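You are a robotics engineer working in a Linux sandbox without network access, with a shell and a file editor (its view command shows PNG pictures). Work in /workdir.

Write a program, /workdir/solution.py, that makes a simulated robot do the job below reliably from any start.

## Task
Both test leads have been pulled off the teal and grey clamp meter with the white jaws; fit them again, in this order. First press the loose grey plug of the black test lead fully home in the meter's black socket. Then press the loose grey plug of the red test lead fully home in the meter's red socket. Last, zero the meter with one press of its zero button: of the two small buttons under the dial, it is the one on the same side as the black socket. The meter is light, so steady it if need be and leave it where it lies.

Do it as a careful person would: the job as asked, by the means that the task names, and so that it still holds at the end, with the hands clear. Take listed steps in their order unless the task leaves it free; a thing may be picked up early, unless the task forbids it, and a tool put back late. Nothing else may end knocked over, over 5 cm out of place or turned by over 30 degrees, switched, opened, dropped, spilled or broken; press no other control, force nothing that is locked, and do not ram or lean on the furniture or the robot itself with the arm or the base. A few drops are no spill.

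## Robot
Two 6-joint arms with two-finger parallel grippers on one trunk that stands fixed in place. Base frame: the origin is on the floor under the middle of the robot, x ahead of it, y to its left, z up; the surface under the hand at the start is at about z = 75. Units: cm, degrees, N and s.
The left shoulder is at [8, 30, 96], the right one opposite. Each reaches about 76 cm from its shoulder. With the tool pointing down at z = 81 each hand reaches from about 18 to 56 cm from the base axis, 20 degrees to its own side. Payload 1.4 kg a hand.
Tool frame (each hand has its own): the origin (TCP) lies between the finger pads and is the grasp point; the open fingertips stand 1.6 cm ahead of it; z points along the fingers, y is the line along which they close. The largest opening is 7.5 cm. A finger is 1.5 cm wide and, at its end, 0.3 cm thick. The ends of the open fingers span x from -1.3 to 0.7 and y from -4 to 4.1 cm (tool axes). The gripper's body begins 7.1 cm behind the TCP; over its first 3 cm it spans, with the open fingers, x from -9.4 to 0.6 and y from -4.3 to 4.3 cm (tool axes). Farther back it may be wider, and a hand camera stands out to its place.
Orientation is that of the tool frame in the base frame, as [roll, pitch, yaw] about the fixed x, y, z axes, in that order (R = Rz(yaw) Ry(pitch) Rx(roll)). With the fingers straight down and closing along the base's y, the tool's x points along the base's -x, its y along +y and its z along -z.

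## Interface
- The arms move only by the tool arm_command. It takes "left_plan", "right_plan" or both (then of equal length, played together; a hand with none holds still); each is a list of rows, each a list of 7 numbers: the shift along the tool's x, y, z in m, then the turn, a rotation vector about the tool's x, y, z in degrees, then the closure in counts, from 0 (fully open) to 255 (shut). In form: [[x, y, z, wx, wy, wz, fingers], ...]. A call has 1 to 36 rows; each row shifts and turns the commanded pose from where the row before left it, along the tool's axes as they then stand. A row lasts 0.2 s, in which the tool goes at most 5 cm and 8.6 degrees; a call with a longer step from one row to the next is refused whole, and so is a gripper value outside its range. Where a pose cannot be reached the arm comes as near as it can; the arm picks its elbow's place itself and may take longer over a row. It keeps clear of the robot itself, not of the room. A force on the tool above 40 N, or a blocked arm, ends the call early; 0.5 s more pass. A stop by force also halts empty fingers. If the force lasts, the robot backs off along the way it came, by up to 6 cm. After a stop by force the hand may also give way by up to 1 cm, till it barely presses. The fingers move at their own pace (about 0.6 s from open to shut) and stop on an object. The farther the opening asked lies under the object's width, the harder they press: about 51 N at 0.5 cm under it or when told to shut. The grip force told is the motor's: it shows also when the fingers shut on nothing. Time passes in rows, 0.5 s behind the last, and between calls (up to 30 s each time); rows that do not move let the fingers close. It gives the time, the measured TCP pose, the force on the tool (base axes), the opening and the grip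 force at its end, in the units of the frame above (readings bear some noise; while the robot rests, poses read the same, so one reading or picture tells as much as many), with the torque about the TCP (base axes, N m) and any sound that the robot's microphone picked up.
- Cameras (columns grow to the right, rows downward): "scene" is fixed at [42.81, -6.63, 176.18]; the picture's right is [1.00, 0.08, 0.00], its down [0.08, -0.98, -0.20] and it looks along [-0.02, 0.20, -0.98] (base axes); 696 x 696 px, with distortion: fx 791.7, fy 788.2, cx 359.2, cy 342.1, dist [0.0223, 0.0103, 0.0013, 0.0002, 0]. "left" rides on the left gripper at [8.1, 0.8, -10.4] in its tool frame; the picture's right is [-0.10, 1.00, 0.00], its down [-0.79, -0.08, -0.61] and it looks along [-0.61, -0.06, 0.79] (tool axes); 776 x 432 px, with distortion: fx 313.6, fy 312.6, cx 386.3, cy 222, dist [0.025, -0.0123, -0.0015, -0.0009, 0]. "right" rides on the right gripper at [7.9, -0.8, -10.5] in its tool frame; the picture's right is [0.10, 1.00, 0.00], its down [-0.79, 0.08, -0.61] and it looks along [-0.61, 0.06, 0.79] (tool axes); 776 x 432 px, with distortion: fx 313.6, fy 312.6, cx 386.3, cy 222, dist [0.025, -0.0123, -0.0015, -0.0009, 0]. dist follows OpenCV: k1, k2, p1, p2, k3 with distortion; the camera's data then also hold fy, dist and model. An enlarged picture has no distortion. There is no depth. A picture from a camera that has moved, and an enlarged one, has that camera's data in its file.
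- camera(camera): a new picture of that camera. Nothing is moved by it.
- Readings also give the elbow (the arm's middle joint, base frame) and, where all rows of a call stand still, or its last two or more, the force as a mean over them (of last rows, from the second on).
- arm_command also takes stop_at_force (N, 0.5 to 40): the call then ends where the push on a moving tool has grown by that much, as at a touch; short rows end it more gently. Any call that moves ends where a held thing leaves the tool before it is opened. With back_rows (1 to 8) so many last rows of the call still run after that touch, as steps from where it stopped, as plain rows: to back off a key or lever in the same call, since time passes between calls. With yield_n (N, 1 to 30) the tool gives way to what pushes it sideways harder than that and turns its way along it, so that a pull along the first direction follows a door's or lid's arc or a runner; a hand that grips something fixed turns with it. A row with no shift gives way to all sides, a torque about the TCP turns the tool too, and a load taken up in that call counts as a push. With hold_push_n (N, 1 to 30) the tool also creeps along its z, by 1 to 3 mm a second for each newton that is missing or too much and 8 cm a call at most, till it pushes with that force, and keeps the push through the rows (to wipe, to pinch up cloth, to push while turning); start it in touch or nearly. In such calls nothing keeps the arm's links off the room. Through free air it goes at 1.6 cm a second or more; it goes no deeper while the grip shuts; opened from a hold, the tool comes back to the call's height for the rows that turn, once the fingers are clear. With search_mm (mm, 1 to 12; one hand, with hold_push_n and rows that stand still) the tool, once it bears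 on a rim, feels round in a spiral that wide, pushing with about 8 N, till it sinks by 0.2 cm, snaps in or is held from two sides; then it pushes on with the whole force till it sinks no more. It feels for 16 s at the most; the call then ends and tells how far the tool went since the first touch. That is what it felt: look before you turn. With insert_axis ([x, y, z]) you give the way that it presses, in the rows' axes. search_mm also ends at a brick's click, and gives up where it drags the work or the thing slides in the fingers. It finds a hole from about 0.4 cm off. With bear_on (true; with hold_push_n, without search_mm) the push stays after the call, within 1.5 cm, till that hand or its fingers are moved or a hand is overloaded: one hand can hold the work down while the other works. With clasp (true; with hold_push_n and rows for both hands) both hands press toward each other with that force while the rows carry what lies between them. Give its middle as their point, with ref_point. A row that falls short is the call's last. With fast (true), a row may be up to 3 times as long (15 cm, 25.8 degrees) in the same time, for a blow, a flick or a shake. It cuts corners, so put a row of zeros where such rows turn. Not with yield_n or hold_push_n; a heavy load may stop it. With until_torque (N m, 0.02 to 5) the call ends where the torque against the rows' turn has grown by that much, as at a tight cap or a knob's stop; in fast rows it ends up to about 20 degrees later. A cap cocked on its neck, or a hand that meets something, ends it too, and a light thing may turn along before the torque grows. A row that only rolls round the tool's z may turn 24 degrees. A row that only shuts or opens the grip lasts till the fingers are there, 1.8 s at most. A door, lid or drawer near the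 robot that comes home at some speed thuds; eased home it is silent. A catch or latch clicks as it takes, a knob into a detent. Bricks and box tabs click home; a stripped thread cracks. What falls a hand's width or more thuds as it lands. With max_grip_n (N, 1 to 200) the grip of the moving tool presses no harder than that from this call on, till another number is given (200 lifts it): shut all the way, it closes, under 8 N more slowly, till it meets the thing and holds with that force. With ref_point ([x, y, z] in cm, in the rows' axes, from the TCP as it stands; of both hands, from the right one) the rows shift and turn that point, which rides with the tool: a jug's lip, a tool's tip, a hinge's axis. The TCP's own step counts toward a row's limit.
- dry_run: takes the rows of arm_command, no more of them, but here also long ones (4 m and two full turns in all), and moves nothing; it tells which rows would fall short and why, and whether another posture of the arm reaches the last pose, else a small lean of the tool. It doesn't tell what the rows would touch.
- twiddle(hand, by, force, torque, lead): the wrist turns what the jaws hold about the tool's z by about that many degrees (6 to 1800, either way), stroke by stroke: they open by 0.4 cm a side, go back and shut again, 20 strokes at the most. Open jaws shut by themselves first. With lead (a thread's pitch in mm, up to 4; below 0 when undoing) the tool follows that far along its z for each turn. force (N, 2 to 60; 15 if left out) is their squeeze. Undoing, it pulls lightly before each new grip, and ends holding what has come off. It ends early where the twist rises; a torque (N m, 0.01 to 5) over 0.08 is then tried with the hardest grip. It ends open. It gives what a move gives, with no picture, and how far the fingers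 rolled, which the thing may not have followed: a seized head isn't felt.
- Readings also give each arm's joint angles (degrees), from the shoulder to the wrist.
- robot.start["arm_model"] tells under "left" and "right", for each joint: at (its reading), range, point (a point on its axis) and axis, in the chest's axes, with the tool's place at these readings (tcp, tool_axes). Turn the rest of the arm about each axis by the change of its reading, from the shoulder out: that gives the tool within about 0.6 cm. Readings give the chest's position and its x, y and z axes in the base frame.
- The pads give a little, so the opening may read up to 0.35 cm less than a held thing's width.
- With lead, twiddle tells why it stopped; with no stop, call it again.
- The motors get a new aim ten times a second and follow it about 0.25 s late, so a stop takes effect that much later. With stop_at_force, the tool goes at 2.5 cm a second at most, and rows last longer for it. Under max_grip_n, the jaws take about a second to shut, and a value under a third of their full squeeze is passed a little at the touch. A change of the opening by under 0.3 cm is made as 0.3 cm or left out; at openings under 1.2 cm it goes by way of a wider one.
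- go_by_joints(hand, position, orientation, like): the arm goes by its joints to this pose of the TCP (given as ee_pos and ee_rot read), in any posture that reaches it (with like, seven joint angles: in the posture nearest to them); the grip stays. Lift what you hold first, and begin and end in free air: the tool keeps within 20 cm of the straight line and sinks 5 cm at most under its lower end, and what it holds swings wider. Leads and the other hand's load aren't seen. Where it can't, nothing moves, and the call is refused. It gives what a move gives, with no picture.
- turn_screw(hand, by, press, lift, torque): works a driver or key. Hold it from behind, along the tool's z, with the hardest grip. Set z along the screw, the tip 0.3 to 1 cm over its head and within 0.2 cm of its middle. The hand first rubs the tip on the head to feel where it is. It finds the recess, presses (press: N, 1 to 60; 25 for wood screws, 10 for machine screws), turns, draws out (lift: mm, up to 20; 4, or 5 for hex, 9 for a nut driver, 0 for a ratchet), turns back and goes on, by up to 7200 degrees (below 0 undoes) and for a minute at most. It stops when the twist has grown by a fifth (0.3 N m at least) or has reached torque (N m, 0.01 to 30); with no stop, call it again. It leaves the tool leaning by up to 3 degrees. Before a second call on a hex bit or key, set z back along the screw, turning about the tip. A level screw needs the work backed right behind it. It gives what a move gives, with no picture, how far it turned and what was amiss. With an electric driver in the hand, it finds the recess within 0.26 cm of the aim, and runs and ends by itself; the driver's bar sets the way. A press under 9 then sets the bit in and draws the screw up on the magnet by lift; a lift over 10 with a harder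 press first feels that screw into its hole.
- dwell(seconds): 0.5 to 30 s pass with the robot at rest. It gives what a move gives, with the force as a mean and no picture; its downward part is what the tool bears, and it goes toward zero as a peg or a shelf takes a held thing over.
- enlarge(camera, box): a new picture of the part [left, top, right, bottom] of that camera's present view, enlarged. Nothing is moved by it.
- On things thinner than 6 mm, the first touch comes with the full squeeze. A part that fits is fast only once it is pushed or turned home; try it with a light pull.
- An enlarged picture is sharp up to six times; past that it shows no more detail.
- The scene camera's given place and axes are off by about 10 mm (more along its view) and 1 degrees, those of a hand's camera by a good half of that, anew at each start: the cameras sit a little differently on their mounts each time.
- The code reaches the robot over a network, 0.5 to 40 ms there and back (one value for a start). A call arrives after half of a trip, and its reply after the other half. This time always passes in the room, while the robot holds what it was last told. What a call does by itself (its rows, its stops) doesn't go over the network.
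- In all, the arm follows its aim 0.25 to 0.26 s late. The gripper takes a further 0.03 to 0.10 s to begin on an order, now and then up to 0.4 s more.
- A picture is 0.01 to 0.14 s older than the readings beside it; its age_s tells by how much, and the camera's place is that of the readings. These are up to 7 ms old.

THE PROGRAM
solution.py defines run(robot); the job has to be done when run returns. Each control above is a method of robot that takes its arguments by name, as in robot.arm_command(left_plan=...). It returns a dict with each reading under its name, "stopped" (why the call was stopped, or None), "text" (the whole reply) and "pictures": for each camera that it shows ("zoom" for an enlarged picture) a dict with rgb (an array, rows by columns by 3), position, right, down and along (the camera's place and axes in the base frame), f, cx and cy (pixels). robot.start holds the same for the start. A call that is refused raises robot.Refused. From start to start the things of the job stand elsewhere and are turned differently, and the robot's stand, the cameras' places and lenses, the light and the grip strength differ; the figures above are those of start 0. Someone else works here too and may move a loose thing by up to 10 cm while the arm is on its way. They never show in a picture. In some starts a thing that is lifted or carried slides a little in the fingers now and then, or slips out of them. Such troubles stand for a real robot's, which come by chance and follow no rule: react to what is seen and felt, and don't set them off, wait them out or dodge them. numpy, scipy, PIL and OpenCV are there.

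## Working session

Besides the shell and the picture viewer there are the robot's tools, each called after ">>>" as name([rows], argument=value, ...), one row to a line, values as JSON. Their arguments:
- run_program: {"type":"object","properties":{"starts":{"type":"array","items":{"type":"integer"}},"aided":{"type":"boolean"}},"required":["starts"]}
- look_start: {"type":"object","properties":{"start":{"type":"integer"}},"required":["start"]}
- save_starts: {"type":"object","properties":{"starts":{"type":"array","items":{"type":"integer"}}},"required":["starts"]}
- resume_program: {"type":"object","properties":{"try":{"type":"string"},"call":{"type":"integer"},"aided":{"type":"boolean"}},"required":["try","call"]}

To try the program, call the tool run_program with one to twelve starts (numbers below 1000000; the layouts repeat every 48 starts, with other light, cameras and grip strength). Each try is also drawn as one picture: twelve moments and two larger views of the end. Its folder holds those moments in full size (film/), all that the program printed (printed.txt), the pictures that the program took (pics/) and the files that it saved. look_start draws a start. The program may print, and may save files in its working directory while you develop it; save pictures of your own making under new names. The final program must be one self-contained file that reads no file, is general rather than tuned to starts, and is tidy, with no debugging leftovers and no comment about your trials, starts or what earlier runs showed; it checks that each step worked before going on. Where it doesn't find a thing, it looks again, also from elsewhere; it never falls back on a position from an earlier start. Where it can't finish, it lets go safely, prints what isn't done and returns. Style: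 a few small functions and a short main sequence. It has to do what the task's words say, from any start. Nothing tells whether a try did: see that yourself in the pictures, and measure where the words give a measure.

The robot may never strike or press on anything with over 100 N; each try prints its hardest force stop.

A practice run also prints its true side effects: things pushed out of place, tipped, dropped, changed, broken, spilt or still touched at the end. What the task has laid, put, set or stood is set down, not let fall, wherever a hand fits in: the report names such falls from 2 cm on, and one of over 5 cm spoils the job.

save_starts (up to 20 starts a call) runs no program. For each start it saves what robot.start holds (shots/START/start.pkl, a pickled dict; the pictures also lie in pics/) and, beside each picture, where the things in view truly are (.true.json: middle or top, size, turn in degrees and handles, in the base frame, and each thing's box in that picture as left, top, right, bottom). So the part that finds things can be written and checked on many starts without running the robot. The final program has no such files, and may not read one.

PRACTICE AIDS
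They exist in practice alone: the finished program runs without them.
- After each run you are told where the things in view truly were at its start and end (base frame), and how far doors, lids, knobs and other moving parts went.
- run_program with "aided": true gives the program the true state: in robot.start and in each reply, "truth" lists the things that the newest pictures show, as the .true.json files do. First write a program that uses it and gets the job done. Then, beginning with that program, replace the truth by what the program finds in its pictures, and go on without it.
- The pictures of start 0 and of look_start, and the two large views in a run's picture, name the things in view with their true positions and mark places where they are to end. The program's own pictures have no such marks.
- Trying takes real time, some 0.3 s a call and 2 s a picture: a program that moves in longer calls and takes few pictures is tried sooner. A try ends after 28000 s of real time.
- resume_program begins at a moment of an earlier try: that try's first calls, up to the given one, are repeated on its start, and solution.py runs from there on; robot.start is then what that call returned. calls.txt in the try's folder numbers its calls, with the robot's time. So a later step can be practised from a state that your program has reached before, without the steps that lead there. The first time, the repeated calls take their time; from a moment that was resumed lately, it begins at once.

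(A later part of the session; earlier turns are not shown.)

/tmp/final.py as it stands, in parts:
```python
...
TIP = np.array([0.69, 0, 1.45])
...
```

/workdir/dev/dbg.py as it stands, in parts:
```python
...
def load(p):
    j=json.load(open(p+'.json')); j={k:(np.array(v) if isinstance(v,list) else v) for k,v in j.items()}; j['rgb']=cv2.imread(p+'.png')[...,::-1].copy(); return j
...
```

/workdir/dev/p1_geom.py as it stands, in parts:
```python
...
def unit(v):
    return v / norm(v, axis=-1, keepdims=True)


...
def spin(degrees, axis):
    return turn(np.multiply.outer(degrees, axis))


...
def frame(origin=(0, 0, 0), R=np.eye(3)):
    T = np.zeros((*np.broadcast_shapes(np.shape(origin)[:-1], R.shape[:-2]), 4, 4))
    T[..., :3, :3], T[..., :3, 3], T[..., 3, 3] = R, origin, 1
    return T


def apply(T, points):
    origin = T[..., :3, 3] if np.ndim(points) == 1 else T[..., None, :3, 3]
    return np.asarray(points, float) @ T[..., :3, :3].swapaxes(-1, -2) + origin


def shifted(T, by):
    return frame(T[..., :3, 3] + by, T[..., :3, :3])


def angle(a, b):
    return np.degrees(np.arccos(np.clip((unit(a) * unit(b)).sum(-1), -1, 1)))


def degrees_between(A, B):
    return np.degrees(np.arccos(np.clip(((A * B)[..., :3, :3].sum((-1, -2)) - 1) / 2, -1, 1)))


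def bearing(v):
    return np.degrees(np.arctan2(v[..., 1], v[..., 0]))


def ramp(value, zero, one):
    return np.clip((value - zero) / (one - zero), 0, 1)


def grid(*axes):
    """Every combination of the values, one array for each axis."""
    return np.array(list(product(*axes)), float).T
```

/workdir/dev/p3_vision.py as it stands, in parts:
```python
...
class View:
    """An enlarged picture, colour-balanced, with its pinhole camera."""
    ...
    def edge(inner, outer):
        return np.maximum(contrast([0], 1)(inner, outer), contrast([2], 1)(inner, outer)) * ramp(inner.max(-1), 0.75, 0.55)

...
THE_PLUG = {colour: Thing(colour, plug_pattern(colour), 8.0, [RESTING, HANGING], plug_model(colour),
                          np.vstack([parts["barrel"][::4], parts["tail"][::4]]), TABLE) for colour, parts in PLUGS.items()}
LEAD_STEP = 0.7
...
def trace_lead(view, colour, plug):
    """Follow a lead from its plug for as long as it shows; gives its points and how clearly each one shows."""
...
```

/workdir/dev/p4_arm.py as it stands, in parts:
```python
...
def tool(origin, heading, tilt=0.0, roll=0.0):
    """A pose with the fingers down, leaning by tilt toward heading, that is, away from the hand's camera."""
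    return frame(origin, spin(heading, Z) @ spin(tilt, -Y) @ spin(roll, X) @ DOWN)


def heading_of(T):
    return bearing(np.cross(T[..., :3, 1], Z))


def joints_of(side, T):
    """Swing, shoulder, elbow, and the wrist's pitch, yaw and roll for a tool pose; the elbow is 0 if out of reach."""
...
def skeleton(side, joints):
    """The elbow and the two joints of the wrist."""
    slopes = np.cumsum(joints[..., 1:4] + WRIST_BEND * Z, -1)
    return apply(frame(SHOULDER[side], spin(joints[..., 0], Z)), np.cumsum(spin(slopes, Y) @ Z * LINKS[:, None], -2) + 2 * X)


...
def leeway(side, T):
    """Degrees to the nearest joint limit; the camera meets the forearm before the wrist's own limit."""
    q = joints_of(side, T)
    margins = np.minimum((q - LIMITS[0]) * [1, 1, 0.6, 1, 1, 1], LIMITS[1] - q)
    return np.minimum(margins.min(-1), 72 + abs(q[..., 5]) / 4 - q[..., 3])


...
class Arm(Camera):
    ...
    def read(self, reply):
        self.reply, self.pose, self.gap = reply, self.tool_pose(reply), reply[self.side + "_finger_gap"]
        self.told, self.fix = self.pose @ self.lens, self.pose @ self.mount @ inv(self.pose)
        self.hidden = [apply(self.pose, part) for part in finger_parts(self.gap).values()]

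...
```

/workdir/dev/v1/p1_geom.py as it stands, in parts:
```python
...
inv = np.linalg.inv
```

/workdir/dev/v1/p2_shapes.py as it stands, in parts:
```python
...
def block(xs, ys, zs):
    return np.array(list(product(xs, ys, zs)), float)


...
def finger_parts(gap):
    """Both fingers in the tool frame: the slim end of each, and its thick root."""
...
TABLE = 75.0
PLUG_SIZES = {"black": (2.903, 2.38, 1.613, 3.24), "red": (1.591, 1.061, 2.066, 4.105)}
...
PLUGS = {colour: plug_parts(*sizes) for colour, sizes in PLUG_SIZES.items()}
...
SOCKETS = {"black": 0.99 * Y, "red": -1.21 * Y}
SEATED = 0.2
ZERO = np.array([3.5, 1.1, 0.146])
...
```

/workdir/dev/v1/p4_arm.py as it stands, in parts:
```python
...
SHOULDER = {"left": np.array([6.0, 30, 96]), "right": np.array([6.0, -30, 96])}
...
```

```bash
cd /workdir; cat > dev/p5_plan.py <<'EOF'


# ---------------------------------------------------------------- room for the hands

HOVER = 6.0
HOPELESS = 100.0


def bench_top(height=TABLE):
    """Solids are boxes with rounded edges: pose, lowest corner, highest corner, radius."""
    return [(np.eye(4), (-100, -200, 0), (200, 200, height), 0)]


def meter_solids(meter):
    """The case, the jaws, the trigger and the dial."""
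    return [(meter, (-1.8, -2.5, -2.6), (13.8, 2.5, -0.5), 0.5), (meter, (14, -1.9, -1.8), (21.4, 1.9, -1.3), 0.5),
            (meter, (8.5, 0, -3), (15, 5, -0.5), 0), (meter, (5, -1.5, 0), (8, 1.5, 0.6), 0)]


def plug_solids(colour, plug):
    height, tail_height, _, length = PLUG_SIZES[colour]
    return [(plug, (0, 0, 0.3), (0, 0, height - 0.4), 0.55), (plug, (0, 0, tail_height), (length + 2, 0, tail_height), 0.45)]


def balls(points, radius=0.0):
    return np.concatenate([points, np.broadcast_to(radius, points.shape[:-1])[..., None]], -1)


def fingers(T, gap):
    """Points on the fingers of a tool at T, as balls."""
    ends = [np.linspace(part[:4], part[4:], 4).reshape(-1, 2, 2, 3) for part in finger_parts(gap).values()]
    return balls(apply(T, np.vstack([np.linspace(end[:, 0], end[:, 1], 4).reshape(-1, 3) for end in ends])))


def hand(T, gap):
    """Balls that fill the rest of the hand: the fingers' carriages, the body, the motor and the camera."""
    parts = np.vstack([grid((-3.4, -0.8), (-gap / 2 - 0.8, gap / 2 + 0.8), (-4.8,), (1.5,)).T, grid((-7.2, -4.4, -1.6), (-2.3, 2.3), (-9.3,), (2.8,)).T,
                       [(-4.4, 0, -13.5, 4), (3.5, 0, -12, 1.5), (8.4, 0, -11.2, 2.2)]])
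    return balls(apply(T, parts[:, :3]), parts[:, 3])


def limb(side, T, gap):
    """Balls that fill the hand, the wrist and the forearm."""
    elbow, bend, wrist = np.moveaxis(skeleton(side, joints_of(side, T)), -2, 0)
    return np.concatenate([hand(T, gap), balls(np.stack([wrist, *np.linspace(elbow, bend, 6)], -2), 4.3)], -2)


def clearance(things, solids):
    gaps = np.full(things.shape[:-2], np.inf)
    for pose, low, high, radius in solids:
        local = apply(inv(pose), things[..., :3])
        beyond = np.maximum(low - local, local - high)
        gaps = np.minimum(gaps, (norm(np.maximum(beyond, 0), axis=-1) + np.minimum(beyond.max(-1), 0) - things[..., 3]).min(-1) - radius)
    return gaps


def apart(a, b):
    a, b = a[..., :, None, :], b[..., None, :, :]
    return (norm(a[..., :3] - b[..., :3], axis=-1) - a[..., 3] - b[..., 3]).min((-1, -2))


def shortfall(have, want):
    """A cost that grows from 0, at what is wanted, to hopeless where nothing is left."""
    return HOPELESS * (have <= 0) + 10 * ramp(have, want, 0) ** 2


def awkwardness(side, poses, gap, solids, room, neighbour=None):
    """How near tool poses, and the way down to them, bring the arm to its limits, to solids and to the other arm."""
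    hovers = shifted(poses, HOVER * Z)
    cost = shortfall(np.minimum(leeway(side, poses), leeway(side, hovers) + 3), 14)
    ok = cost < HOPELESS
    if ok.any():
        cost[ok] += shortfall(clearance(fingers(poses[ok], gap), solids), room) + shortfall(clearance(hand(poses[ok], gap), solids), 1.2)
        if neighbour is not None:
            cost[ok] += shortfall(np.minimum(*(apart(limb(side, T[ok], gap), neighbour) for T in (poses, hovers))) - 1, 5)
    return cost


def discomfort(poses):
    """A hand that leans far sees the bench poorly."""
    return ((np.degrees(np.arcsin(np.clip(-poses[..., 2, 0], -1, 1))) - 12) / 18) ** 2


def cheapest(costs, *stacks):
    best = np.unravel_index(costs.argmin(), costs.shape)
    return costs[best], *(np.broadcast_to(stack, (*costs.shape, 4, 4))[best] for stack in stacks)


# ---------------------------------------------------------------- leads

class Lead(NamedTuple):
    """In the meter's frame: where the lead will stay put, its length up to there if the meter pins it, and the turn that straightens it."""
    anchor: np.ndarray
    free: float
    ease: float


def wrapped(degrees):
    return (degrees + 180) % 360 - 180


def read_lead(view, colour, plug, meter):
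    points, shows = trace_lead(view, colour, plug)
    points, plug = apply(inv(meter), points), inv(meter) @ plug
    lengths, gaps = LEAD_STEP * np.arange(len(points)), clearance(balls(points[:, None]), meter_solids(np.eye(4)))
    spare, meets = lengths - norm(points - SOCKETS[colour], axis=1), np.append(gaps[:-1] < 0, gaps[-1] < 1.2)
    first = meets.argmax()
    pinned = meets.any() and (shows[first:first + 6] > 0.5).sum() < 4 and spare[first] < 22
    last = first if pinned else np.append(spare[:-1] > 12, True).argmax()
    chords = np.unwrap([bearing(plug[:3, 0]), *bearing(points[:last + 1] - plug[:3, 3]), bearing(points[last] - SOCKETS[colour])], period=360)
    return Lead(points[last], lengths[last] if pinned else np.inf, chords[-1] - chords[0])


def lacking(colour, lead):
    """By how much a pinned lead is too short for its plug to be brought to the socket."""
    return norm((lead.anchor - SOCKETS[colour])[:2]) + 12 - lead.free


def lead_costs(colour, lead, seats):
    """For plugs seated in these ways, how near tail and lead will pass to what has to stay clear."""
    _, tail_height, _, length = PLUG_SIZES[colour]
    tails, share = apply(seats, block(np.linspace(1, length, 5), (0,), (tail_height,))), np.linspace(0, 1, 30)[:, None]
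    ends = tails[:, -1:]
    curves = (1 - share) ** 2 * ends + 2 * share * (1 - share) * (ends + 8 * seats[:, None, :3, 0]) + share ** 2 * lead.anchor
    trails = np.concatenate([tails, curves], 1)
    keep_clear = [(curves, SOCKETS[colour]), (trails, ZERO)] + [(trails, SOCKETS["red"])] * (colour == "black")
    return sum(shortfall(norm((points - place)[..., :2], axis=-1).min(1) + 0.1, 2.8) for points, place in keep_clear)


# ---------------------------------------------------------------- choosing grasps

class Grasp(NamedTuple):
    """The tool's pose in the plug's frame as the fingers begin to shut and once they have, and what follows on the grasp."""
    cost: float
    side: str
    opening: float
    tool: np.ndarray
    shut: np.ndarray
    way: np.ndarray
    sequel: str


def barrel_grasps(colour):
    """The tool in the plug's frame, with its pads on both sides of the barrel."""
    flip, tilt = grid((0, 180), range(0, 46, 5))
    poses, lowest = tool((0, 0, 0), flip, tilt), {"black": 0.9, "red": 0.38}[colour] + 0.44 * np.sin(np.radians(tilt))
    return shifted(poses, lowest[:, None] * Z - apply(poses, (0.25, 0, 1.45)))


def rod_grasps(plug, rod):
    """The tool in the plug's frame, from about above, with its pads on both sides of a round part that lies along the rod's x."""
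    up = (plug @ rod)[2, :3]
    roll, flip, tilt = grid(range(-30, 31, 10), (0, 180), range(-10, 41, 10))
    poses = tool((0, 0, 0), flip, tilt)
    poses = shifted(poses, (0.4 * abs(np.sin(np.radians(tilt))) - 0.25)[:, None] * Z - apply(poses, np.outer(0.2 + 0.1 * np.sign(tilt), X)[:, None] + 1.45 * Z)[:, 0])
    return rod @ frame(R=spin(roll - np.degrees(np.arctan2(up[1], up[2])), X)) @ poses


def seat_costs(bench, side, colour, helds, lead, straight=None):
    """The costs of all ways to turn plugs held like this over their socket; straight is the hand's heading for a straight lead."""
    yaws = np.arange(0, 360, 6)
    seats = frame(SOCKETS[colour] + SEATED * Z, spin(yaws, Z))
    poses, others = bench.meter @ seats @ inv(helds)[:, None], bench.seated_solids()
    cost = awkwardness(side, poses, 1.7, bench_top(bench.meter[2, 3] - 3.1) + meter_solids(bench.meter), 0.3) + discomfort(poses)
    ok = cost < HOPELESS
    if others and ok.any():
        cost[ok] += shortfall(clearance(fingers(poses[ok], 1.7), others), 0.8)
        cost += shortfall(clearance(balls(apply(bench.meter @ seats, np.outer(range(1, 7), X) + PLUG_SIZES[colour][1] * Z), 0.5), others), 1)
    bend = wrapped(bearing(lead.anchor - SOCKETS[colour]) - yaws) if straight is None else straight[:, None] - heading_of(poses)
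    return cost + lead_costs(colour, lead, seats) + 5 * (bend / 150) ** 2 + bench.doubt(colour + " seat", seats), seats


def choose_meeting(bench, giver, colour, held, lead):
    """Where to hold up a plug by its tail for the other hand: the cost, the plug's pose, and that hand's grasp."""
    taker, takes, holder = OTHER[giver], barrel_grasps(colour), inv(held)
    take_costs = (seat_costs(bench, taker, colour, inv(takes), lead)[0].min(1) + shortfall(apart(hand(takes, 2.2), hand(holder, 0.7)), 1.5)
                  + shortfall(np.minimum(*(apart(fingers(takes, gap), fingers(holder, 1.2)) for gap in (1, 2.2))) - 0.35, 0.8))
    x, y, yaw, roll, pitch = grid((30, 37), (-12, 0, 12), range(0, 360, 15), range(-75, 76, 15), (-30, -15, 0, 15))
    plugs = frame(np.column_stack([x, y, np.full_like(x, TABLE + 14)]), spin(yaw, Z) @ spin(pitch, Y) @ spin(roll, X))
    span = apply(bench.meter, lead.anchor) - plugs[:, :3, 3]
    base = shortfall(leeway(giver, plugs @ holder), 25) + norm(span, axis=1) / 12 + (angle(span, plugs[:, :3, 0]) / 120) ** 2
    options = []
    for k in np.argsort(take_costs)[:6]:
        cost = base + take_costs[k] + sum(shortfall(leeway(taker, plugs @ frame(height * Z) @ takes[k]), 25) for height in (0, 8)) / 2
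        best = np.argsort(cost)[:150]
        limbs = limb(giver, plugs[best] @ holder, 0.7), limb(taker, plugs[best] @ takes[k], 2.2)
        cost = cost[best] + shortfall(apart(limbs[0][:, -7:], limbs[1][:, -7:]), 6) + sum(shortfall(clearance(part, bench_top()) - 4, 5) for part in limbs)
        options.append(cheapest(cost, plugs[best], takes[k]))
    return min(options, key=lambda option: option[0])


def direct_grasps(bench, side, colour, plug, lead, solids, neighbour):
    """Grasps by the barrel, from which the plug can be seated; the closing pads may set a leaning plug straighter."""
    shuts, pivot = barrel_grasps(colour), 0.4 * PLUG_SIZES[colour][0] * Z
    later = seat_costs(bench, side, colour, inv(shuts), lead, heading_of(plug @ shuts) + lead.ease)[0].min(1)
    for roll in (0, 10, 20, 28):
        righting, opening = frame(pivot, spin(-np.sign(plug[2, 1]) * roll, X)) @ frame(-pivot), 2.6 + roll / 40
        poses = plug @ righting @ shuts
        costs = awkwardness(side, poses, opening, solids, 0.35, neighbour) + discomfort(poses) / 2 + roll / 4
        for cost, after, shut in zip(costs, later, shuts):
            yield Grasp(cost + min(after, 45), side, opening, righting @ shut, shut, -righting[:3, 2], "seat" if after < 45 else "lay down")


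def indirect_grasps(bench, side, colour, plug, lead, solids, neighbour):
    """Grasps by the tail, for handing the plug over, and across the barrel, for laying it down elsewhere."""
    height, tail_height, neck, _ = PLUG_SIZES[colour]
    for rod, opening in (frame((neck + 0.9, 0, tail_height)), 1.9), (frame(0.5 * height * Z, spin(-90, Y)), 2.4):
        tools = rod_grasps(plug, rod)
        costs = awkwardness(side, plug @ tools, opening, solids, 0.15, neighbour) + discomfort(plug @ tools) / 2
        costs += shortfall(clearance(fingers(tools, opening), plug_solids(colour, np.eye(4))), 0.35)
        for k in np.argsort(costs)[:8]:
            after = 12 + choose_meeting(bench, side, colour, inv(tools[k]), lead)[0] if rod[0, 3] and costs[k] < HOPELESS else 50
            way = inv(plug)[:3, :3] @ (tools[k][:3, 1] @ plug[2, :3] * (plug @ tools[k])[:3, 1] - Z)
            yield Grasp(costs[k] + min(after, 50), side, opening, tools[k], tools[k], unit(way), "hand over" if after < 50 else "lay down")


def grasps(bench, sides, colour, plug, lead, solids, neighbour=None):
    """The ways to take a plug, best first."""
    found = []
    for kind in (direct_grasps, indirect_grasps):
        if all(grasp.cost > 18 for grasp in found):
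            found += [grasp._replace(cost=grasp.cost + bench.doubt(colour + side, grasp.tool))
                      for side in sides for grasp in kind(bench, side, colour, plug, lead, solids, neighbour) if grasp.cost < HOPELESS]
    return sorted(found, key=lambda grasp: grasp.cost)


def choose_hold(bench, colour, plug, lead, solids):
    """Cost, side and tool pose, in the meter's frame, of the best grip across the meter that leaves the plug to the other hand."""
    x, flip, tilt = grid((0, 2, 4, 6, 16.8), (0, 180), range(0, 41, 8))
    holds = tool(np.column_stack([x, 0 * x, -1.9 - 0.3 * (x > 15)]), flip, tilt) @ frame(-TIP + 0.4 * X)
    base, options = abs(x - lead.anchor[0]) / 3 + discomfort(bench.meter @ holds) + bench.doubt("hold", holds), [(np.inf, None, None)]
    for side in SHOULDER:
        for grasp in grasps(bench, [side], colour, plug, lead, solids)[:10]:
            picker = limb(side, shifted(plug @ grasp.tool, np.outer((0, HOVER), Z)), grasp.opening).reshape(-1, 4)
            cost, hold = cheapest(base + awkwardness(OTHER[side], bench.meter @ holds, 7.5, solids, 0.6, picker), holds)
            options.append((cost + grasp.cost, OTHER[side], hold))
    return min(options, key=lambda option: option[0])


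def choose_press(bench, side):
    """Cost and tool pose, in the meter's frame, of the best way to put the shut fingertips on the zero button."""
    presses = tool(ZERO, *grid(range(0, 360, 10), range(15, 51, 5))) @ frame(-TIP)
    solids = bench_top(bench.meter[2, 3] - 3.1) + meter_solids(bench.meter)[1:] + bench.seated_solids()
    return cheapest(awkwardness(side, bench.meter @ presses, 0, solids, 1.3) + discomfort(bench.meter @ presses) + bench.doubt("press", presses), presses)
EOF
cat > dev/t20.py <<'EOF'
# offline planner over all layouts
exec(open('/workdir/dev/dbg.py').read())
S={**pickle.load(open('dev/scene0.pkl','rb')),**pickle.load(open('dev/scene1.pkl','rb'))}
class B:
    def __init__(s,m): s.meter=m; s.seated={}
    def seated_solids(s): return [x for c,seat in s.seated.items() for x in plug_solids(c,s.meter@seat)]
    def doubt(s,k,T): return 0
def tl(T): return np.degrees(np.arcsin(-T[2,0]))
for s in map(int,sys.argv[1:]):
    q,cast,o=S[s]; v=View(q,cast,np.eye(4)); b=B(o['meter']); line=f'{s:2d}'; t0=time.time()
    for c in PLUGS:
        P=o[c].copy(); P[2,3]+=TABLE-apply(P,THE_PLUG[c].corners)[:,2].min(); lead=read_lead(v,c,P,b.meter)
        sol=bench_top()+meter_solids(b.meter)+b.seated_solids(); line+=f' | {c[0]} l{angle(P[:3,2],Z):.0f} e{lead.ease:.0f}'; sides=list(SHOULDER); nb=None
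        if lead.free<99: line+=f' PIN{lead.free:.0f}/{lacking(c,lead):.0f}'
        if lacking(c,lead)>0:
            cost,hs,hold=choose_hold(b,c,P,lead,sol); line+=f' HOLD {cost:.0f} {hs[0]} x{hold[0,3]:.0f}'; sides=[OTHER[hs]]; nb=limb(hs,b.meter@hold,6)
        G=grasps(b,sides,c,P,lead,sol,nb)
        if not G: line+=' NONE'; continue
        g=G[0]; line+=f' {g.cost:.0f} {g.side[0]} {g.sequel[:4]} t{tl(P@g.tool):.0f} r{degrees_between(g.tool,g.shut):.0f}'; side=g.side; held=inv(g.shut); st=heading_of(P@g.shut)[None]+lead.ease
        if g.sequel=='hand over':
            cost,pl,take=choose_meeting(b,g.side,c,held,lead); side=OTHER[side]; held=inv(take); st=None; line+=f' M{cost:.0f} f{int(take[0,0]>0)}'
        cost,seat=cheapest(*seat_costs(b,side,c,held[None],lead,st)); b.seated[c]=seat
        line+=f' seat {cost:.0f} y{bearing(seat[:3,0]):.0f} t{tl(b.meter@seat@inv(held)):.0f} L{lead_costs(c,lead,seat[None])[0]:.0f}'
    cost,p,side=min(((*choose_press(b,sd),sd) for sd in SHOULDER),key=lambda t:t[0])
    print(line,f'| z {cost:.0f} {side[0]} t{tl(b.meter@p):.0f} {time.time()-t0:.0f}s',flush=True)
EOF
export OMP_NUM_THREADS=1 OPENBLAS_NUM_THREADS=1; (python3 dev/t20.py $(seq 0 23) > /tmp/a.txt 2>&1 & python3 dev/t20.py $(seq 24 47) > /tmp/b.txt 2>&1; wait); cat /tmp/a.txt /tmp/b.txt
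```

```text
 0 | b l0 e32 2 r seat t30 r0 seat 1 y48 t27 L0 | r l0 e-1 5 l seat t30 r0 seat 4 y0 t27 L0 | z 5 r t37 1s
 1 | b l80 e-6 18 r hand t28 r0 M5 f0 seat 3 y150 t43 L0 | r l40 e-13 24 r seat t44 r28 seat 9 y162 t43 L0 | z 0 l t13 7s
 2 | b l0 e88 0 l seat t15 r0 seat 0 y150 t13 L0 | r l0 e-5 1 r seat t20 r0 seat 1 y-90 t19 L0 | z 1 r t28 1s
 3 | b l0 e-105 1 l seat t25 r0 seat 0 y162 t22 L0 | r l20 e-90 PIN14/0 HOLD 15 r x5 11 l seat t29 r10 seat 5 y0 t26 L0 | z 2 r t27 1s
 4 | b l0 e6 1 l seat t15 r0 seat 1 y-168 t14 L0 | r l20 e168 16 l seat t15 r20 seat 4 y-168 t14 L0 | z 1 r t24 1s
 5 | b l0 e-23 5 l seat t40 r0 seat 4 y126 t42 L0 | r l0 e45 5 r seat t40 r0 seat 4 y-168 t38 L0 | z 5 l t52 1s
 6 | b l20 e168 2 l seat t14 r0 seat 2 y48 t15 L0 | r l20 e-26 7 r seat t20 r20 seat 2 y-90 t20 L0 | z 1 r t30 1s
 7 | b l0 e-31 2 r seat t30 r0 seat 2 y-36 t22 L1 | r l60 e96 22 r hand t9 r0 M10 f1 seat 7 y-114 t24 L0 | z 1 r t21 5s
 8 | b l0 e-73 2 l seat t20 r0 seat 2 y-36 t21 L1 | r l0 e-68 4 r seat t35 r0 seat 3 y-126 t37 L0 | z 2 r t17 1s
 9 | b l0 e36 2 r seat t35 r0 seat 2 y180 t32 L0 | r l0 e-27 4 r seat t35 r0 seat 3 y-168 t32 L0 | z 5 r t47 1s
10 | b l0 e26 7 l seat t45 r0 seat 5 y-36 t46 L1 | r l0 e98 14 l seat t45 r0 seat 12 y-48 t46 L0 | z 4 l t42 1s
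11 | b l0 e36 6 l seat t35 r0 seat 6 y-36 t37 L1 | r l0 e75 4 r seat t35 r0 seat 3 y-126 t31 L0 | z 5 l t48 1s
12 | b l60 e40 19 r hand t17 r0 M7 f1 seat 3 y174 t-1 L0 | r l0 e10 4 r seat t25 r0 seat 4 y-174 t24 L0 | z 0 l t15 4s
13 | b l20 e-166 1 l seat t14 r0 seat 1 y174 t17 L0 | r l0 e-129 3 l seat t25 r0 seat 3 y174 t27 L0 | z 0 l t16 1s
14 | b l0 e102 2 l seat t15 r0 seat 2 y-42 t15 L2 | r l20 e-34 11 r seat t5 r20 seat 6 y-132 t4 L0 | z 0 l t15 1s
15 | b l0 e-69 3 r seat t35 r0 seat 3 y-156 t33 L1 | r l0 e94 PIN15/2 HOLD 49 r x1 46 l lay  t40 r0 seat 112 y72 t35 L0 | z 4 r t46 3s
16 | b l40 e69 9 l seat t15 r28 seat 2 y-36 t16 L1 | r l0 e30 12 l seat t45 r0 seat 10 y-102 t46 L0 | z 1 l t16 1s
17 | b l0 e-128 4 l seat t30 r0 seat 3 y-42 t28 L2 | r l0 e-178 PIN6/8 HOLD 26 l x-0 25 r seat t45 r0 seat 23 y0 t43 L3 | z 2 r t19 6s
18 | b l40 e17 6 l seat t14 r20 seat 0 y48 t14 L0 | r l0 e58 5 l seat t30 r0 seat 5 y0 t29 L0 | z 1 l t24 1s
19 | b l40 e-63 7 r seat t19 r20 seat 0 y-168 t18 L0 | r l40 e152 20 l seat t20 r28 seat 6 y-168 t18 L0 | z 1 r t29 4s
20 | b l0 e94 7 r seat t40 r0 seat 5 y72 t40 L0 | r l0 e-43 7 r seat t40 r0 seat 5 y0 t38 L0 | z 8 r t39 1s
21 | b l20 e137 0 l seat t19 r0 seat 0 y126 t18 L0 | r l0 e-62 4 l seat t25 r0 seat 4 y-90 t23 L0 | z 0 l t13 1s
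22 | b l20 e32 0 l seat t14 r0 seat 0 y144 t14 L0 | r l20 e8 PIN17/-0 6 r seat t10 r20 seat 1 y-72 t11 L0 | z 0 l t16 1s
23 | b l0 e16 0 l seat t10 r0 seat 0 y84 t10 L0 | r l0 e89 3 l seat t25 r0 seat 3 y-6 t25 L0 | z 0 l t15 1s
24 | b l0 e-147 0 l seat t10 r0 seat 0 y144 t10 L0 | r l0 e-129 7 l seat t40 r0 seat 4 y168 t40 L0 | z 0 l t15 1s
25 | b l60 e-46 16 l hand t9 r0 M4 f1 seat 2 y-42 t3 L2 | r l20 e-81 20 r seat t40 r20 seat 14 y48 t40 L3 | z 6 r t17 9s
26 | b l0 e36 0 l seat t10 r0 seat 0 y90 t12 L0 | r l0 e-161 3 l seat t25 r0 seat 3 y174 t24 L0 | z 0 l t17 1s
27 | b l0 e77 PIN10/9 HOLD 46 l x6 45 r lay  t20 r0 seat 112 y-36 t20 L1 | r l20 e47 14 l seat t10 r20 seat 9 y54 t8 L2 | z 5 l t33 4s
28 | b l20 e98 0 r seat t9 r0 seat 0 y84 t13 L0 | r l20 e-130 PIN14/3 HOLD 11 l x4 9 r seat t25 r20 seat 3 y174 t23 L0 | z 0 l t11 1s
29 | b l0 e76 5 r seat t35 r0 seat 3 y-168 t34 L0 | r l0 e-63 6 r seat t35 r0 seat 5 y-162 t33 L0 | z 6 r t46 1s
30 | b l0 e21 2 l seat t30 r0 seat 1 y42 t28 L0 | r l0 e-96 5 l seat t25 r0 seat 5 y174 t25 L0 | z 0 l t19 1s
31 | b l20 e34 0 l seat t9 r0 seat 0 y54 t10 L0 | r l0 e0 3 l seat t5 r0 seat 3 y-126 t5 L0 | z 0 l t16 1s
32 | b l0 e-0 1 l seat t30 r0 seat 1 y114 t27 L0 | r l20 e-13 8 r seat t25 r20 seat 3 y-174 t24 L0 | z 0 r t18 1s
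33 | b l60 e37 15 r hand t-9 r0 M2 f1 seat 0 y90 t15 L0 | r l0 e46 5 r seat t35 r0 seat 5 y180 t35 L0 | z 0 l t15 4s
34 | b l0 e-7 6 l seat t45 r0 seat 4 y180 t46 L0 | r l20 e57 13 r seat t45 r20 seat 6 y-138 t44 L0 | z 17 l t53 1s
35 | b l0 e18 0 r seat t15 r0 seat 0 y72 t14 L0 | r l0 e13 0 r seat t5 r0 seat 0 y-72 t6 L0 | z 1 r t24 1s
36 | b l20 e-129 3 l seat t33 r0 seat 2 y180 t37 L0 | r l0 e29 9 l seat t40 r0 seat 7 y0 t42 L0 | z 1 l t27 1s
37 | b l0 e15 0 r seat t15 r0 seat 0 y78 t14 L0 | r l20 e-57 5 r seat t5 r20 seat 0 y-66 t6 L0 | z 0 r t14 1s
38 | b l20 e-66 1 r seat t14 r0 seat 1 y48 t16 L0 | r l80 e45 19 l hand t10 r0 M7 f0 seat 5 y174 t25 L0 | z 0 r t16 5s
39 | b l0 e-126 2 l seat t20 r0 seat 1 y162 t22 L0 | r l0 e-163 5 l seat t25 r0 seat 4 y174 t27 L0 | z 0 l t13 1s
40 | b l20 e111 1 r seat t23 r0 seat 1 y54 t26 L0 | r l20 e70 13 r seat t20 r20 seat 8 y12 t20 L2 | z 5 r t29 1s
41 | b l0 e-23 3 r seat t30 r0 seat 2 y42 t31 L0 | r l0 e61 5 r seat t35 r0 seat 4 y0 t36 L0 | z 1 r t26 1s
42 | b l0 e35 0 r seat t15 r0 seat 0 y78 t14 L0 | r l40 e44 19 r seat t29 r28 seat 5 y0 t30 L0 | z 1 l t25 4s
43 | b l0 e-5 2 l seat t30 r0 seat 2 y126 t32 L0 | r l0 e-165 2 r seat t10 r0 seat 2 y-90 t11 L0 | z 0 r t14 1s
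44 | b l0 e-149 6 r seat t25 r0 seat 1 y90 t24 L0 | r l20 e-38 14 r seat t40 r20 seat 7 y168 t39 L0 | z 1 r t29 1s
45 | b l0 e-145 4 l seat t35 r0 seat 4 y-162 t39 L0 | r l0 e-64 10 l seat t45 r0 seat 9 y-174 t50 L0 | z 1 r t22 1s
46 | b l0 e77 1 l seat t25 r0 seat 1 y90 t25 L0 | r l0 e-68 6 l seat t35 r0 seat 5 y-174 t36 L0 | z 0 l t20 1s
47 | b l0 e-28 1 r seat t25 r0 seat 1 y-162 t23 L0 | r l20 e23 9 r seat t25 r20 seat 4 y-156 t23 L0 | z 3 r t35 1s
```

```bash
cd /workdir; cat > dev/t21.py <<'EOF'
exec(open('/workdir/dev/dbg.py').read())
S={**pickle.load(open('dev/scene0.pkl','rb')),**pickle.load(open('dev/scene1.pkl','rb'))}
for s in range(48):
  q,cast,o=S[s]; v=View(q,cast,np.eye(4))
  for c in PLUGS:
    P,sh=trace_lead(v,c,o[c]); P=apply(inv(o['meter']),P); g=clearance(balls(P[:,None]),meter_solids(np.eye(4)))
    if g.min()<1.5:
        k=np.append(g[:-1]<0.3,True).argmax(); k=min(k,g.argmin()); print(s,c[0],len(P),k,P[k,:2].round(1),'gap',' '.join(f'{x:.1f}' for x in g[k-1:k+8]),'| show',''.join(str(min(9,int(x*10))) for x in sh[k-1:k+14]))
EOF
python3 dev/t21.py
```

```text
0 b 61 46 [-2.5  3.7] gap 0.9 0.9 1.1 1.6 2.2 2.8 3.5 4.1 4.8 | show 999999999999999
0 r 61 43 [2.4 3. ] gap 0.4 -0.0 -0.4 -0.8 -0.9 -0.9 -0.9 -0.8 -0.7 | show 900000000999999
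2 b 61 5 [-2.1 -2.4] gap 0.3 -0.2 -0.3 -0.4 -0.4 -0.4 -0.3 -0.4 -0.5 | show 906566667700999
3 r 21 20 [-0.1 -3.6] gap 1.2 0.6 | show 99
6 b 61 30 [-2.4  2.2] gap 0.5 0.1 -0.1 -0.2 -0.2 -0.2 -0.2 -0.3 -0.1 | show 999999999999999
13 b 61 16 [3.2 3.1] gap 0.6 0.1 -0.1 -0.1 -0.0 -0.0 0.0 -0.0 -0.4 | show 908778890488776
15 r 23 19 [0.4 3.3] gap 0.3 0.3 0.1 -0.1 -0.5 | show 79999
17 r 12 7 [-1.4 -3.1] gap 0.7 0.1 -0.5 -1.0 -1.0 -1.0 | show 950909
19 r 61 12 [-2.4 -2.8] gap 0.7 0.2 0.4 0.7 1.1 1.6 2.3 3.0 3.7 | show 999999999999999
22 r 61 23 [ 4.5 -3.1] gap 0.9 0.1 -0.6 -0.8 -0.8 -0.8 -0.8 -0.8 -0.8 | show 930000000009999
23 r 55 15 [8.8 5.1] gap 0.5 0.1 0.0 -0.1 -0.1 -0.2 -0.1 0.0 0.1 | show 928999999999999
25 b 61 19 [15.  5.] gap 0.6 0.0 0.3 0.6 0.7 0.3 0.2 0.2 -0.1 | show 999899999999999
27 b 61 14 [7.  2.9] gap 0.7 -0.1 -0.6 -0.6 -0.7 -0.7 -0.7 -0.7 -0.6 | show 329009900099999
28 r 21 20 [-1.8  4. ] gap 1.6 1.0 | show 99
36 b 61 4 [-2.9  3.7] gap 1.2 1.1 1.4 2.0 2.6 3.3 3.9 4.5 5.1 | show 999999999999999
38 b 61 19 [ 9.2 -3.2] gap 0.9 0.2 -0.5 -1.3 -1.3 -1.3 -1.3 -1.3 -1.3 | show 999949999999999
40 b 61 36 [-1.3  2.9] gap 0.5 0.0 -0.2 -0.1 0.2 0.7 1.2 1.8 2.4 | show 800099999999999
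41 b 52 12 [15.5 -2.1] gap 0.4 -0.3 -0.5 -0.5 -0.6 -0.6 -0.6 -0.3 0.5 | show 900999990999999
44 b 61 20 [2.  3.2] gap 0.5 0.2 0.2 0.2 0.3 0.0 -0.4 -0.1 0.5 | show 999979960099999
45 b 61 22 [-1.9  2.7] gap 0.3 -0.2 0.1 0.6 1.2 1.9 2.5 3.2 3.9 | show 999999999999999
```

```bash
cd /workdir; python3 - <<'EOF'
s=open('dev/p5_plan.py').read()
a=s.index('def read_lead'); b=s.index('def lacking')
s=s[:a]+'''def read_lead(view, colour, plug, meter):
    """A lead counts as pinned if it goes out of sight at the meter's edge."""
    points, shows = trace_lead(view, colour, plug)
    points, plug = apply(inv(meter), points) * [1, 1, 0] - 1.55 * Z, inv(meter) @ plug
    lengths, gaps = LEAD_STEP * np.arange(len(points)), clearance(balls(points[:, None]), meter_solids(np.eye(4)))
    spare, first = lengths - norm(points - SOCKETS[colour], axis=1), np.append(gaps[:-1] < 0.3, True).argmax()
    lost = ((shows < 0.25) & (abs(gaps + 0.35) < 0.65))[first:first + 12].any() or gaps[-1] < 1.3 and first + 8 > len(points)
    pinned = lost and spare[first] < 22
    last = first if pinned else np.append(spare[:-1] > 12, True).argmax()
    chords = np.unwrap([bearing(plug[:3, 0]), *bearing(points[:last + 1] - plug[:3, 3]), bearing(points[last] - SOCKETS[colour])], period=360)
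    return Lead(points[last], lengths[last] if pinned else np.inf, chords[-1] - chords[0])


'''+s[b:]
open('dev/p5_plan.py','w').write(s)
EOF
export OMP_NUM_THREADS=1 OPENBLAS_NUM_THREADS=1; (python3 dev/t20.py 0 2 3 6 13 17 19 22 23 25 > /tmp/a.txt 2>&1 & python3 dev/t20.py 27 28 38 40 41 44 45 > /tmp/b.txt 2>&1; wait); cat /tmp/a.txt /tmp/b.txt
```

```text
 0 | b l0 e32 2 r seat t30 r0 seat 1 y48 t27 L0 | r l0 e-1 5 l seat t30 r0 seat 4 y0 t27 L0 | z 5 r t37 1s
 2 | b l0 e163 PIN4/12 HOLD 11 l x4 8 r seat t45 r0 seat 6 y132 t46 L0 | r l0 e-5 1 r seat t20 r0 seat 1 y-90 t19 L0 | z 1 r t28 1s
 3 | b l0 e-105 1 l seat t25 r0 seat 0 y162 t22 L0 | r l20 e-90 PIN14/0 HOLD 15 r x5 11 l seat t29 r10 seat 5 y0 t26 L0 | z 2 r t27 1s
 6 | b l20 e168 2 l seat t14 r0 seat 2 y48 t15 L0 | r l20 e-26 7 r seat t20 r20 seat 2 y-90 t20 L0 | z 1 r t30 1s
13 | b l20 e107 PIN11/5 HOLD 6 l x4 5 r seat t28 r0 seat 5 y-18 t28 L3 | r l0 e-129 4 l seat t15 r0 seat 4 y-108 t16 L0 | z 8 l t29 1s
17 | b l0 e-128 4 l seat t30 r0 seat 3 y-42 t28 L2 | r l0 e-175 PIN5/9 HOLD 24 l x-0 23 r seat t45 r0 seat 21 y0 t43 L2 | z 2 r t19 5s
19 | b l40 e-63 7 r seat t19 r20 seat 0 y-168 t18 L0 | r l40 e152 20 l seat t20 r28 seat 6 y-168 t18 L0 | z 1 r t29 4s
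22 | b l20 e32 0 l seat t14 r0 seat 0 y144 t14 L0 | r l20 e0 PIN16/1 HOLD 7 l x6 6 r seat t10 r10 seat 1 y-72 t11 L0 | z 0 l t16 1s
23 | b l0 e16 0 l seat t10 r0 seat 0 y84 t10 L0 | r l0 e89 3 l seat t25 r0 seat 3 y-6 t25 L0 | z 0 l t15 1s
25 | b l60 e-45 16 l hand t9 r0 M4 f1 seat 2 y-42 t3 L2 | r l20 e-81 20 r seat t40 r20 seat 14 y48 t40 L3 | z 6 r t17 8s
27 | b l0 e77 PIN10/9 HOLD 46 l x6 45 r lay  t20 r0 seat 112 y-36 t20 L1 | r l20 e47 14 l seat t10 r20 seat 9 y54 t8 L2 | z 5 l t33 4s
28 | b l20 e98 0 r seat t9 r0 seat 0 y84 t13 L0 | r l20 e-130 PIN14/3 HOLD 11 l x4 9 r seat t25 r20 seat 3 y174 t23 L0 | z 0 l t11 1s
38 | b l20 e-66 1 r seat t14 r0 seat 1 y48 t16 L0 | r l80 e45 19 l hand t10 r0 M7 f0 seat 5 y174 t25 L0 | z 0 r t16 4s
40 | b l20 e111 1 r seat t23 r0 seat 1 y54 t26 L0 | r l20 e70 13 r seat t20 r20 seat 8 y12 t20 L2 | z 5 r t29 1s
41 | b l0 e-59 PIN8/19 HOLD 114 l x17 NONE | r l0 e61 3 r seat t35 r0 seat 2 y0 t36 L0 | z 1 r t26 1s
44 | b l0 e-149 6 r seat t25 r0 seat 1 y90 t24 L0 | r l20 e-38 14 r seat t40 r20 seat 7 y168 t39 L0 | z 1 r t29 1s
45 | b l0 e-145 4 l seat t35 r0 seat 4 y-162 t39 L0 | r l0 e-64 10 l seat t45 r0 seat 9 y-174 t50 L0 | z 1 r t22 1s
```

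```bash
cd /workdir; python3 - <<'EOF'
s=open('dev/p5_plan.py').read()
a=s.index('def read_lead'); b=s.index('    chords = np')
s=s[:a]+'''def read_lead(view, colour, plug, meter):
    """A lead counts as pinned if it heads into the meter or goes out of sight at its edge, and does not show on its face."""
    points, shows = trace_lead(view, colour, plug)
    points, plug = apply(inv(meter), points) * [1, 1, 0] - 1.55 * Z, inv(meter) @ plug
    onward = points + (points - points[np.maximum(np.arange(len(points)) - 3, 0)])
    gaps, gaps_onward = (clearance(balls(course[:, None]), meter_solids(np.eye(4))) for course in (points, onward))
    lengths, first = LEAD_STEP * np.arange(len(points)), np.append(gaps[:-1] < 0.5, True).argmax()
    spare, there = lengths - norm(points - SOCKETS[colour], axis=1), slice(first, first + 10)
    lost = gaps_onward[first] < -0.6 or ((shows < 0.25) & (gaps < 0.3))[there].any() or gaps[-1] < 1.3 and first + 4 > len(points)
    pinned = lost and ((shows > 0.5) & (gaps < -0.9))[there].sum() < 4 and spare[first] < 22
    last = first if pinned else np.append(spare[:-1] > 12, True).argmax()
'''+s[b:]
open('dev/p5_plan.py','w').write(s)
EOF
cat > dev/t22.py <<'EOF'
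exec(open('/workdir/dev/t20.py').read().split('for s in map')[0])
for s in range(48):
    q,cast,o=S[s]; v=View(q,cast,np.eye(4))
    for c in PLUGS:
        lead=read_lead(v,c,o[c],o['meter'])
        if lead.free<99: print(s,c[0],f'{lead.free:.0f}/{lacking(c,lead):.0f}',end='; ')
print()
q,cast,o=S[41]; v=View(q,cast,np.eye(4)); b=B(o['meter']); P=o['black']; print(b.meter[:3,3],bearing(b.meter[:3,0]),P[:3,3],bearing(P[:3,0]))
lead=read_lead(v,'black',P,b.meter); sol=bench_top()+meter_solids(b.meter)
x, flip, tilt = grid((0, 2, 4, 6, 16.8), (0, 180), range(0, 41, 8))
holds = tool(np.column_stack([x, 0 * x, -1.9 - 0.3 * (x > 15)]), flip, tilt) @ frame(-TIP + 0.4 * X)
for side in SHOULDER:
    print(side,[ (round(g.cost),g.sequel) for g in grasps(b,[side],'black',P,lead,sol)[:3]]); print(awkwardness(side,b.meter@holds,7.5,sol,.6).reshape(5,12).round())
EOF
python3 dev/t22.py
```

```text
2 b 3/14; 3 r 14/0; 6 b 21/-6; 13 b 11/5; 17 r 5/9; 22 r 16/1; 27 b 10/9; 28 r 14/3; 40 b 24/-10; 41 b 8/20; 44 b 14/1; 
[59.56 -3.4  78.12] 177.12391360551163 [53.11  7.45 75.  ] -135.0
left [(5, 'seat'), (8, 'seat'), (10, 'seat')]
[[110. 110. 110. 110. 110. 110. 110. 110. 110. 110. 110.   5.]
 [110. 110. 110. 110. 110. 110. 110. 110. 110. 110. 110.   0.]
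 [110. 110. 110. 110. 110. 110. 110. 110. 110. 110.   1.   0.]
 [110. 110. 110. 110. 110. 110. 110. 110. 110. 110.   0.   0.]
 [110. 110. 110. 110. 110. 110. 110.   2.   0.   0.   1.   1.]]
right [(3, 'seat'), (4, 'seat'), (5, 'seat')]
[[110. 110. 110. 110. 110. 110. 110. 110. 110. 110.   0.   4.]
 [110. 110. 110. 110. 110. 110. 110. 110. 110. 110.   0.   0.]
 [110. 110. 110. 110. 110. 110. 110. 110. 110.   0.   0.   0.]
 [110. 110. 110. 110. 110. 110. 110. 110.   7.   0.   0.   0.]
 [110. 110. 110. 110. 110. 110.   7.   2.   0.   0.   1.   1.]]
```

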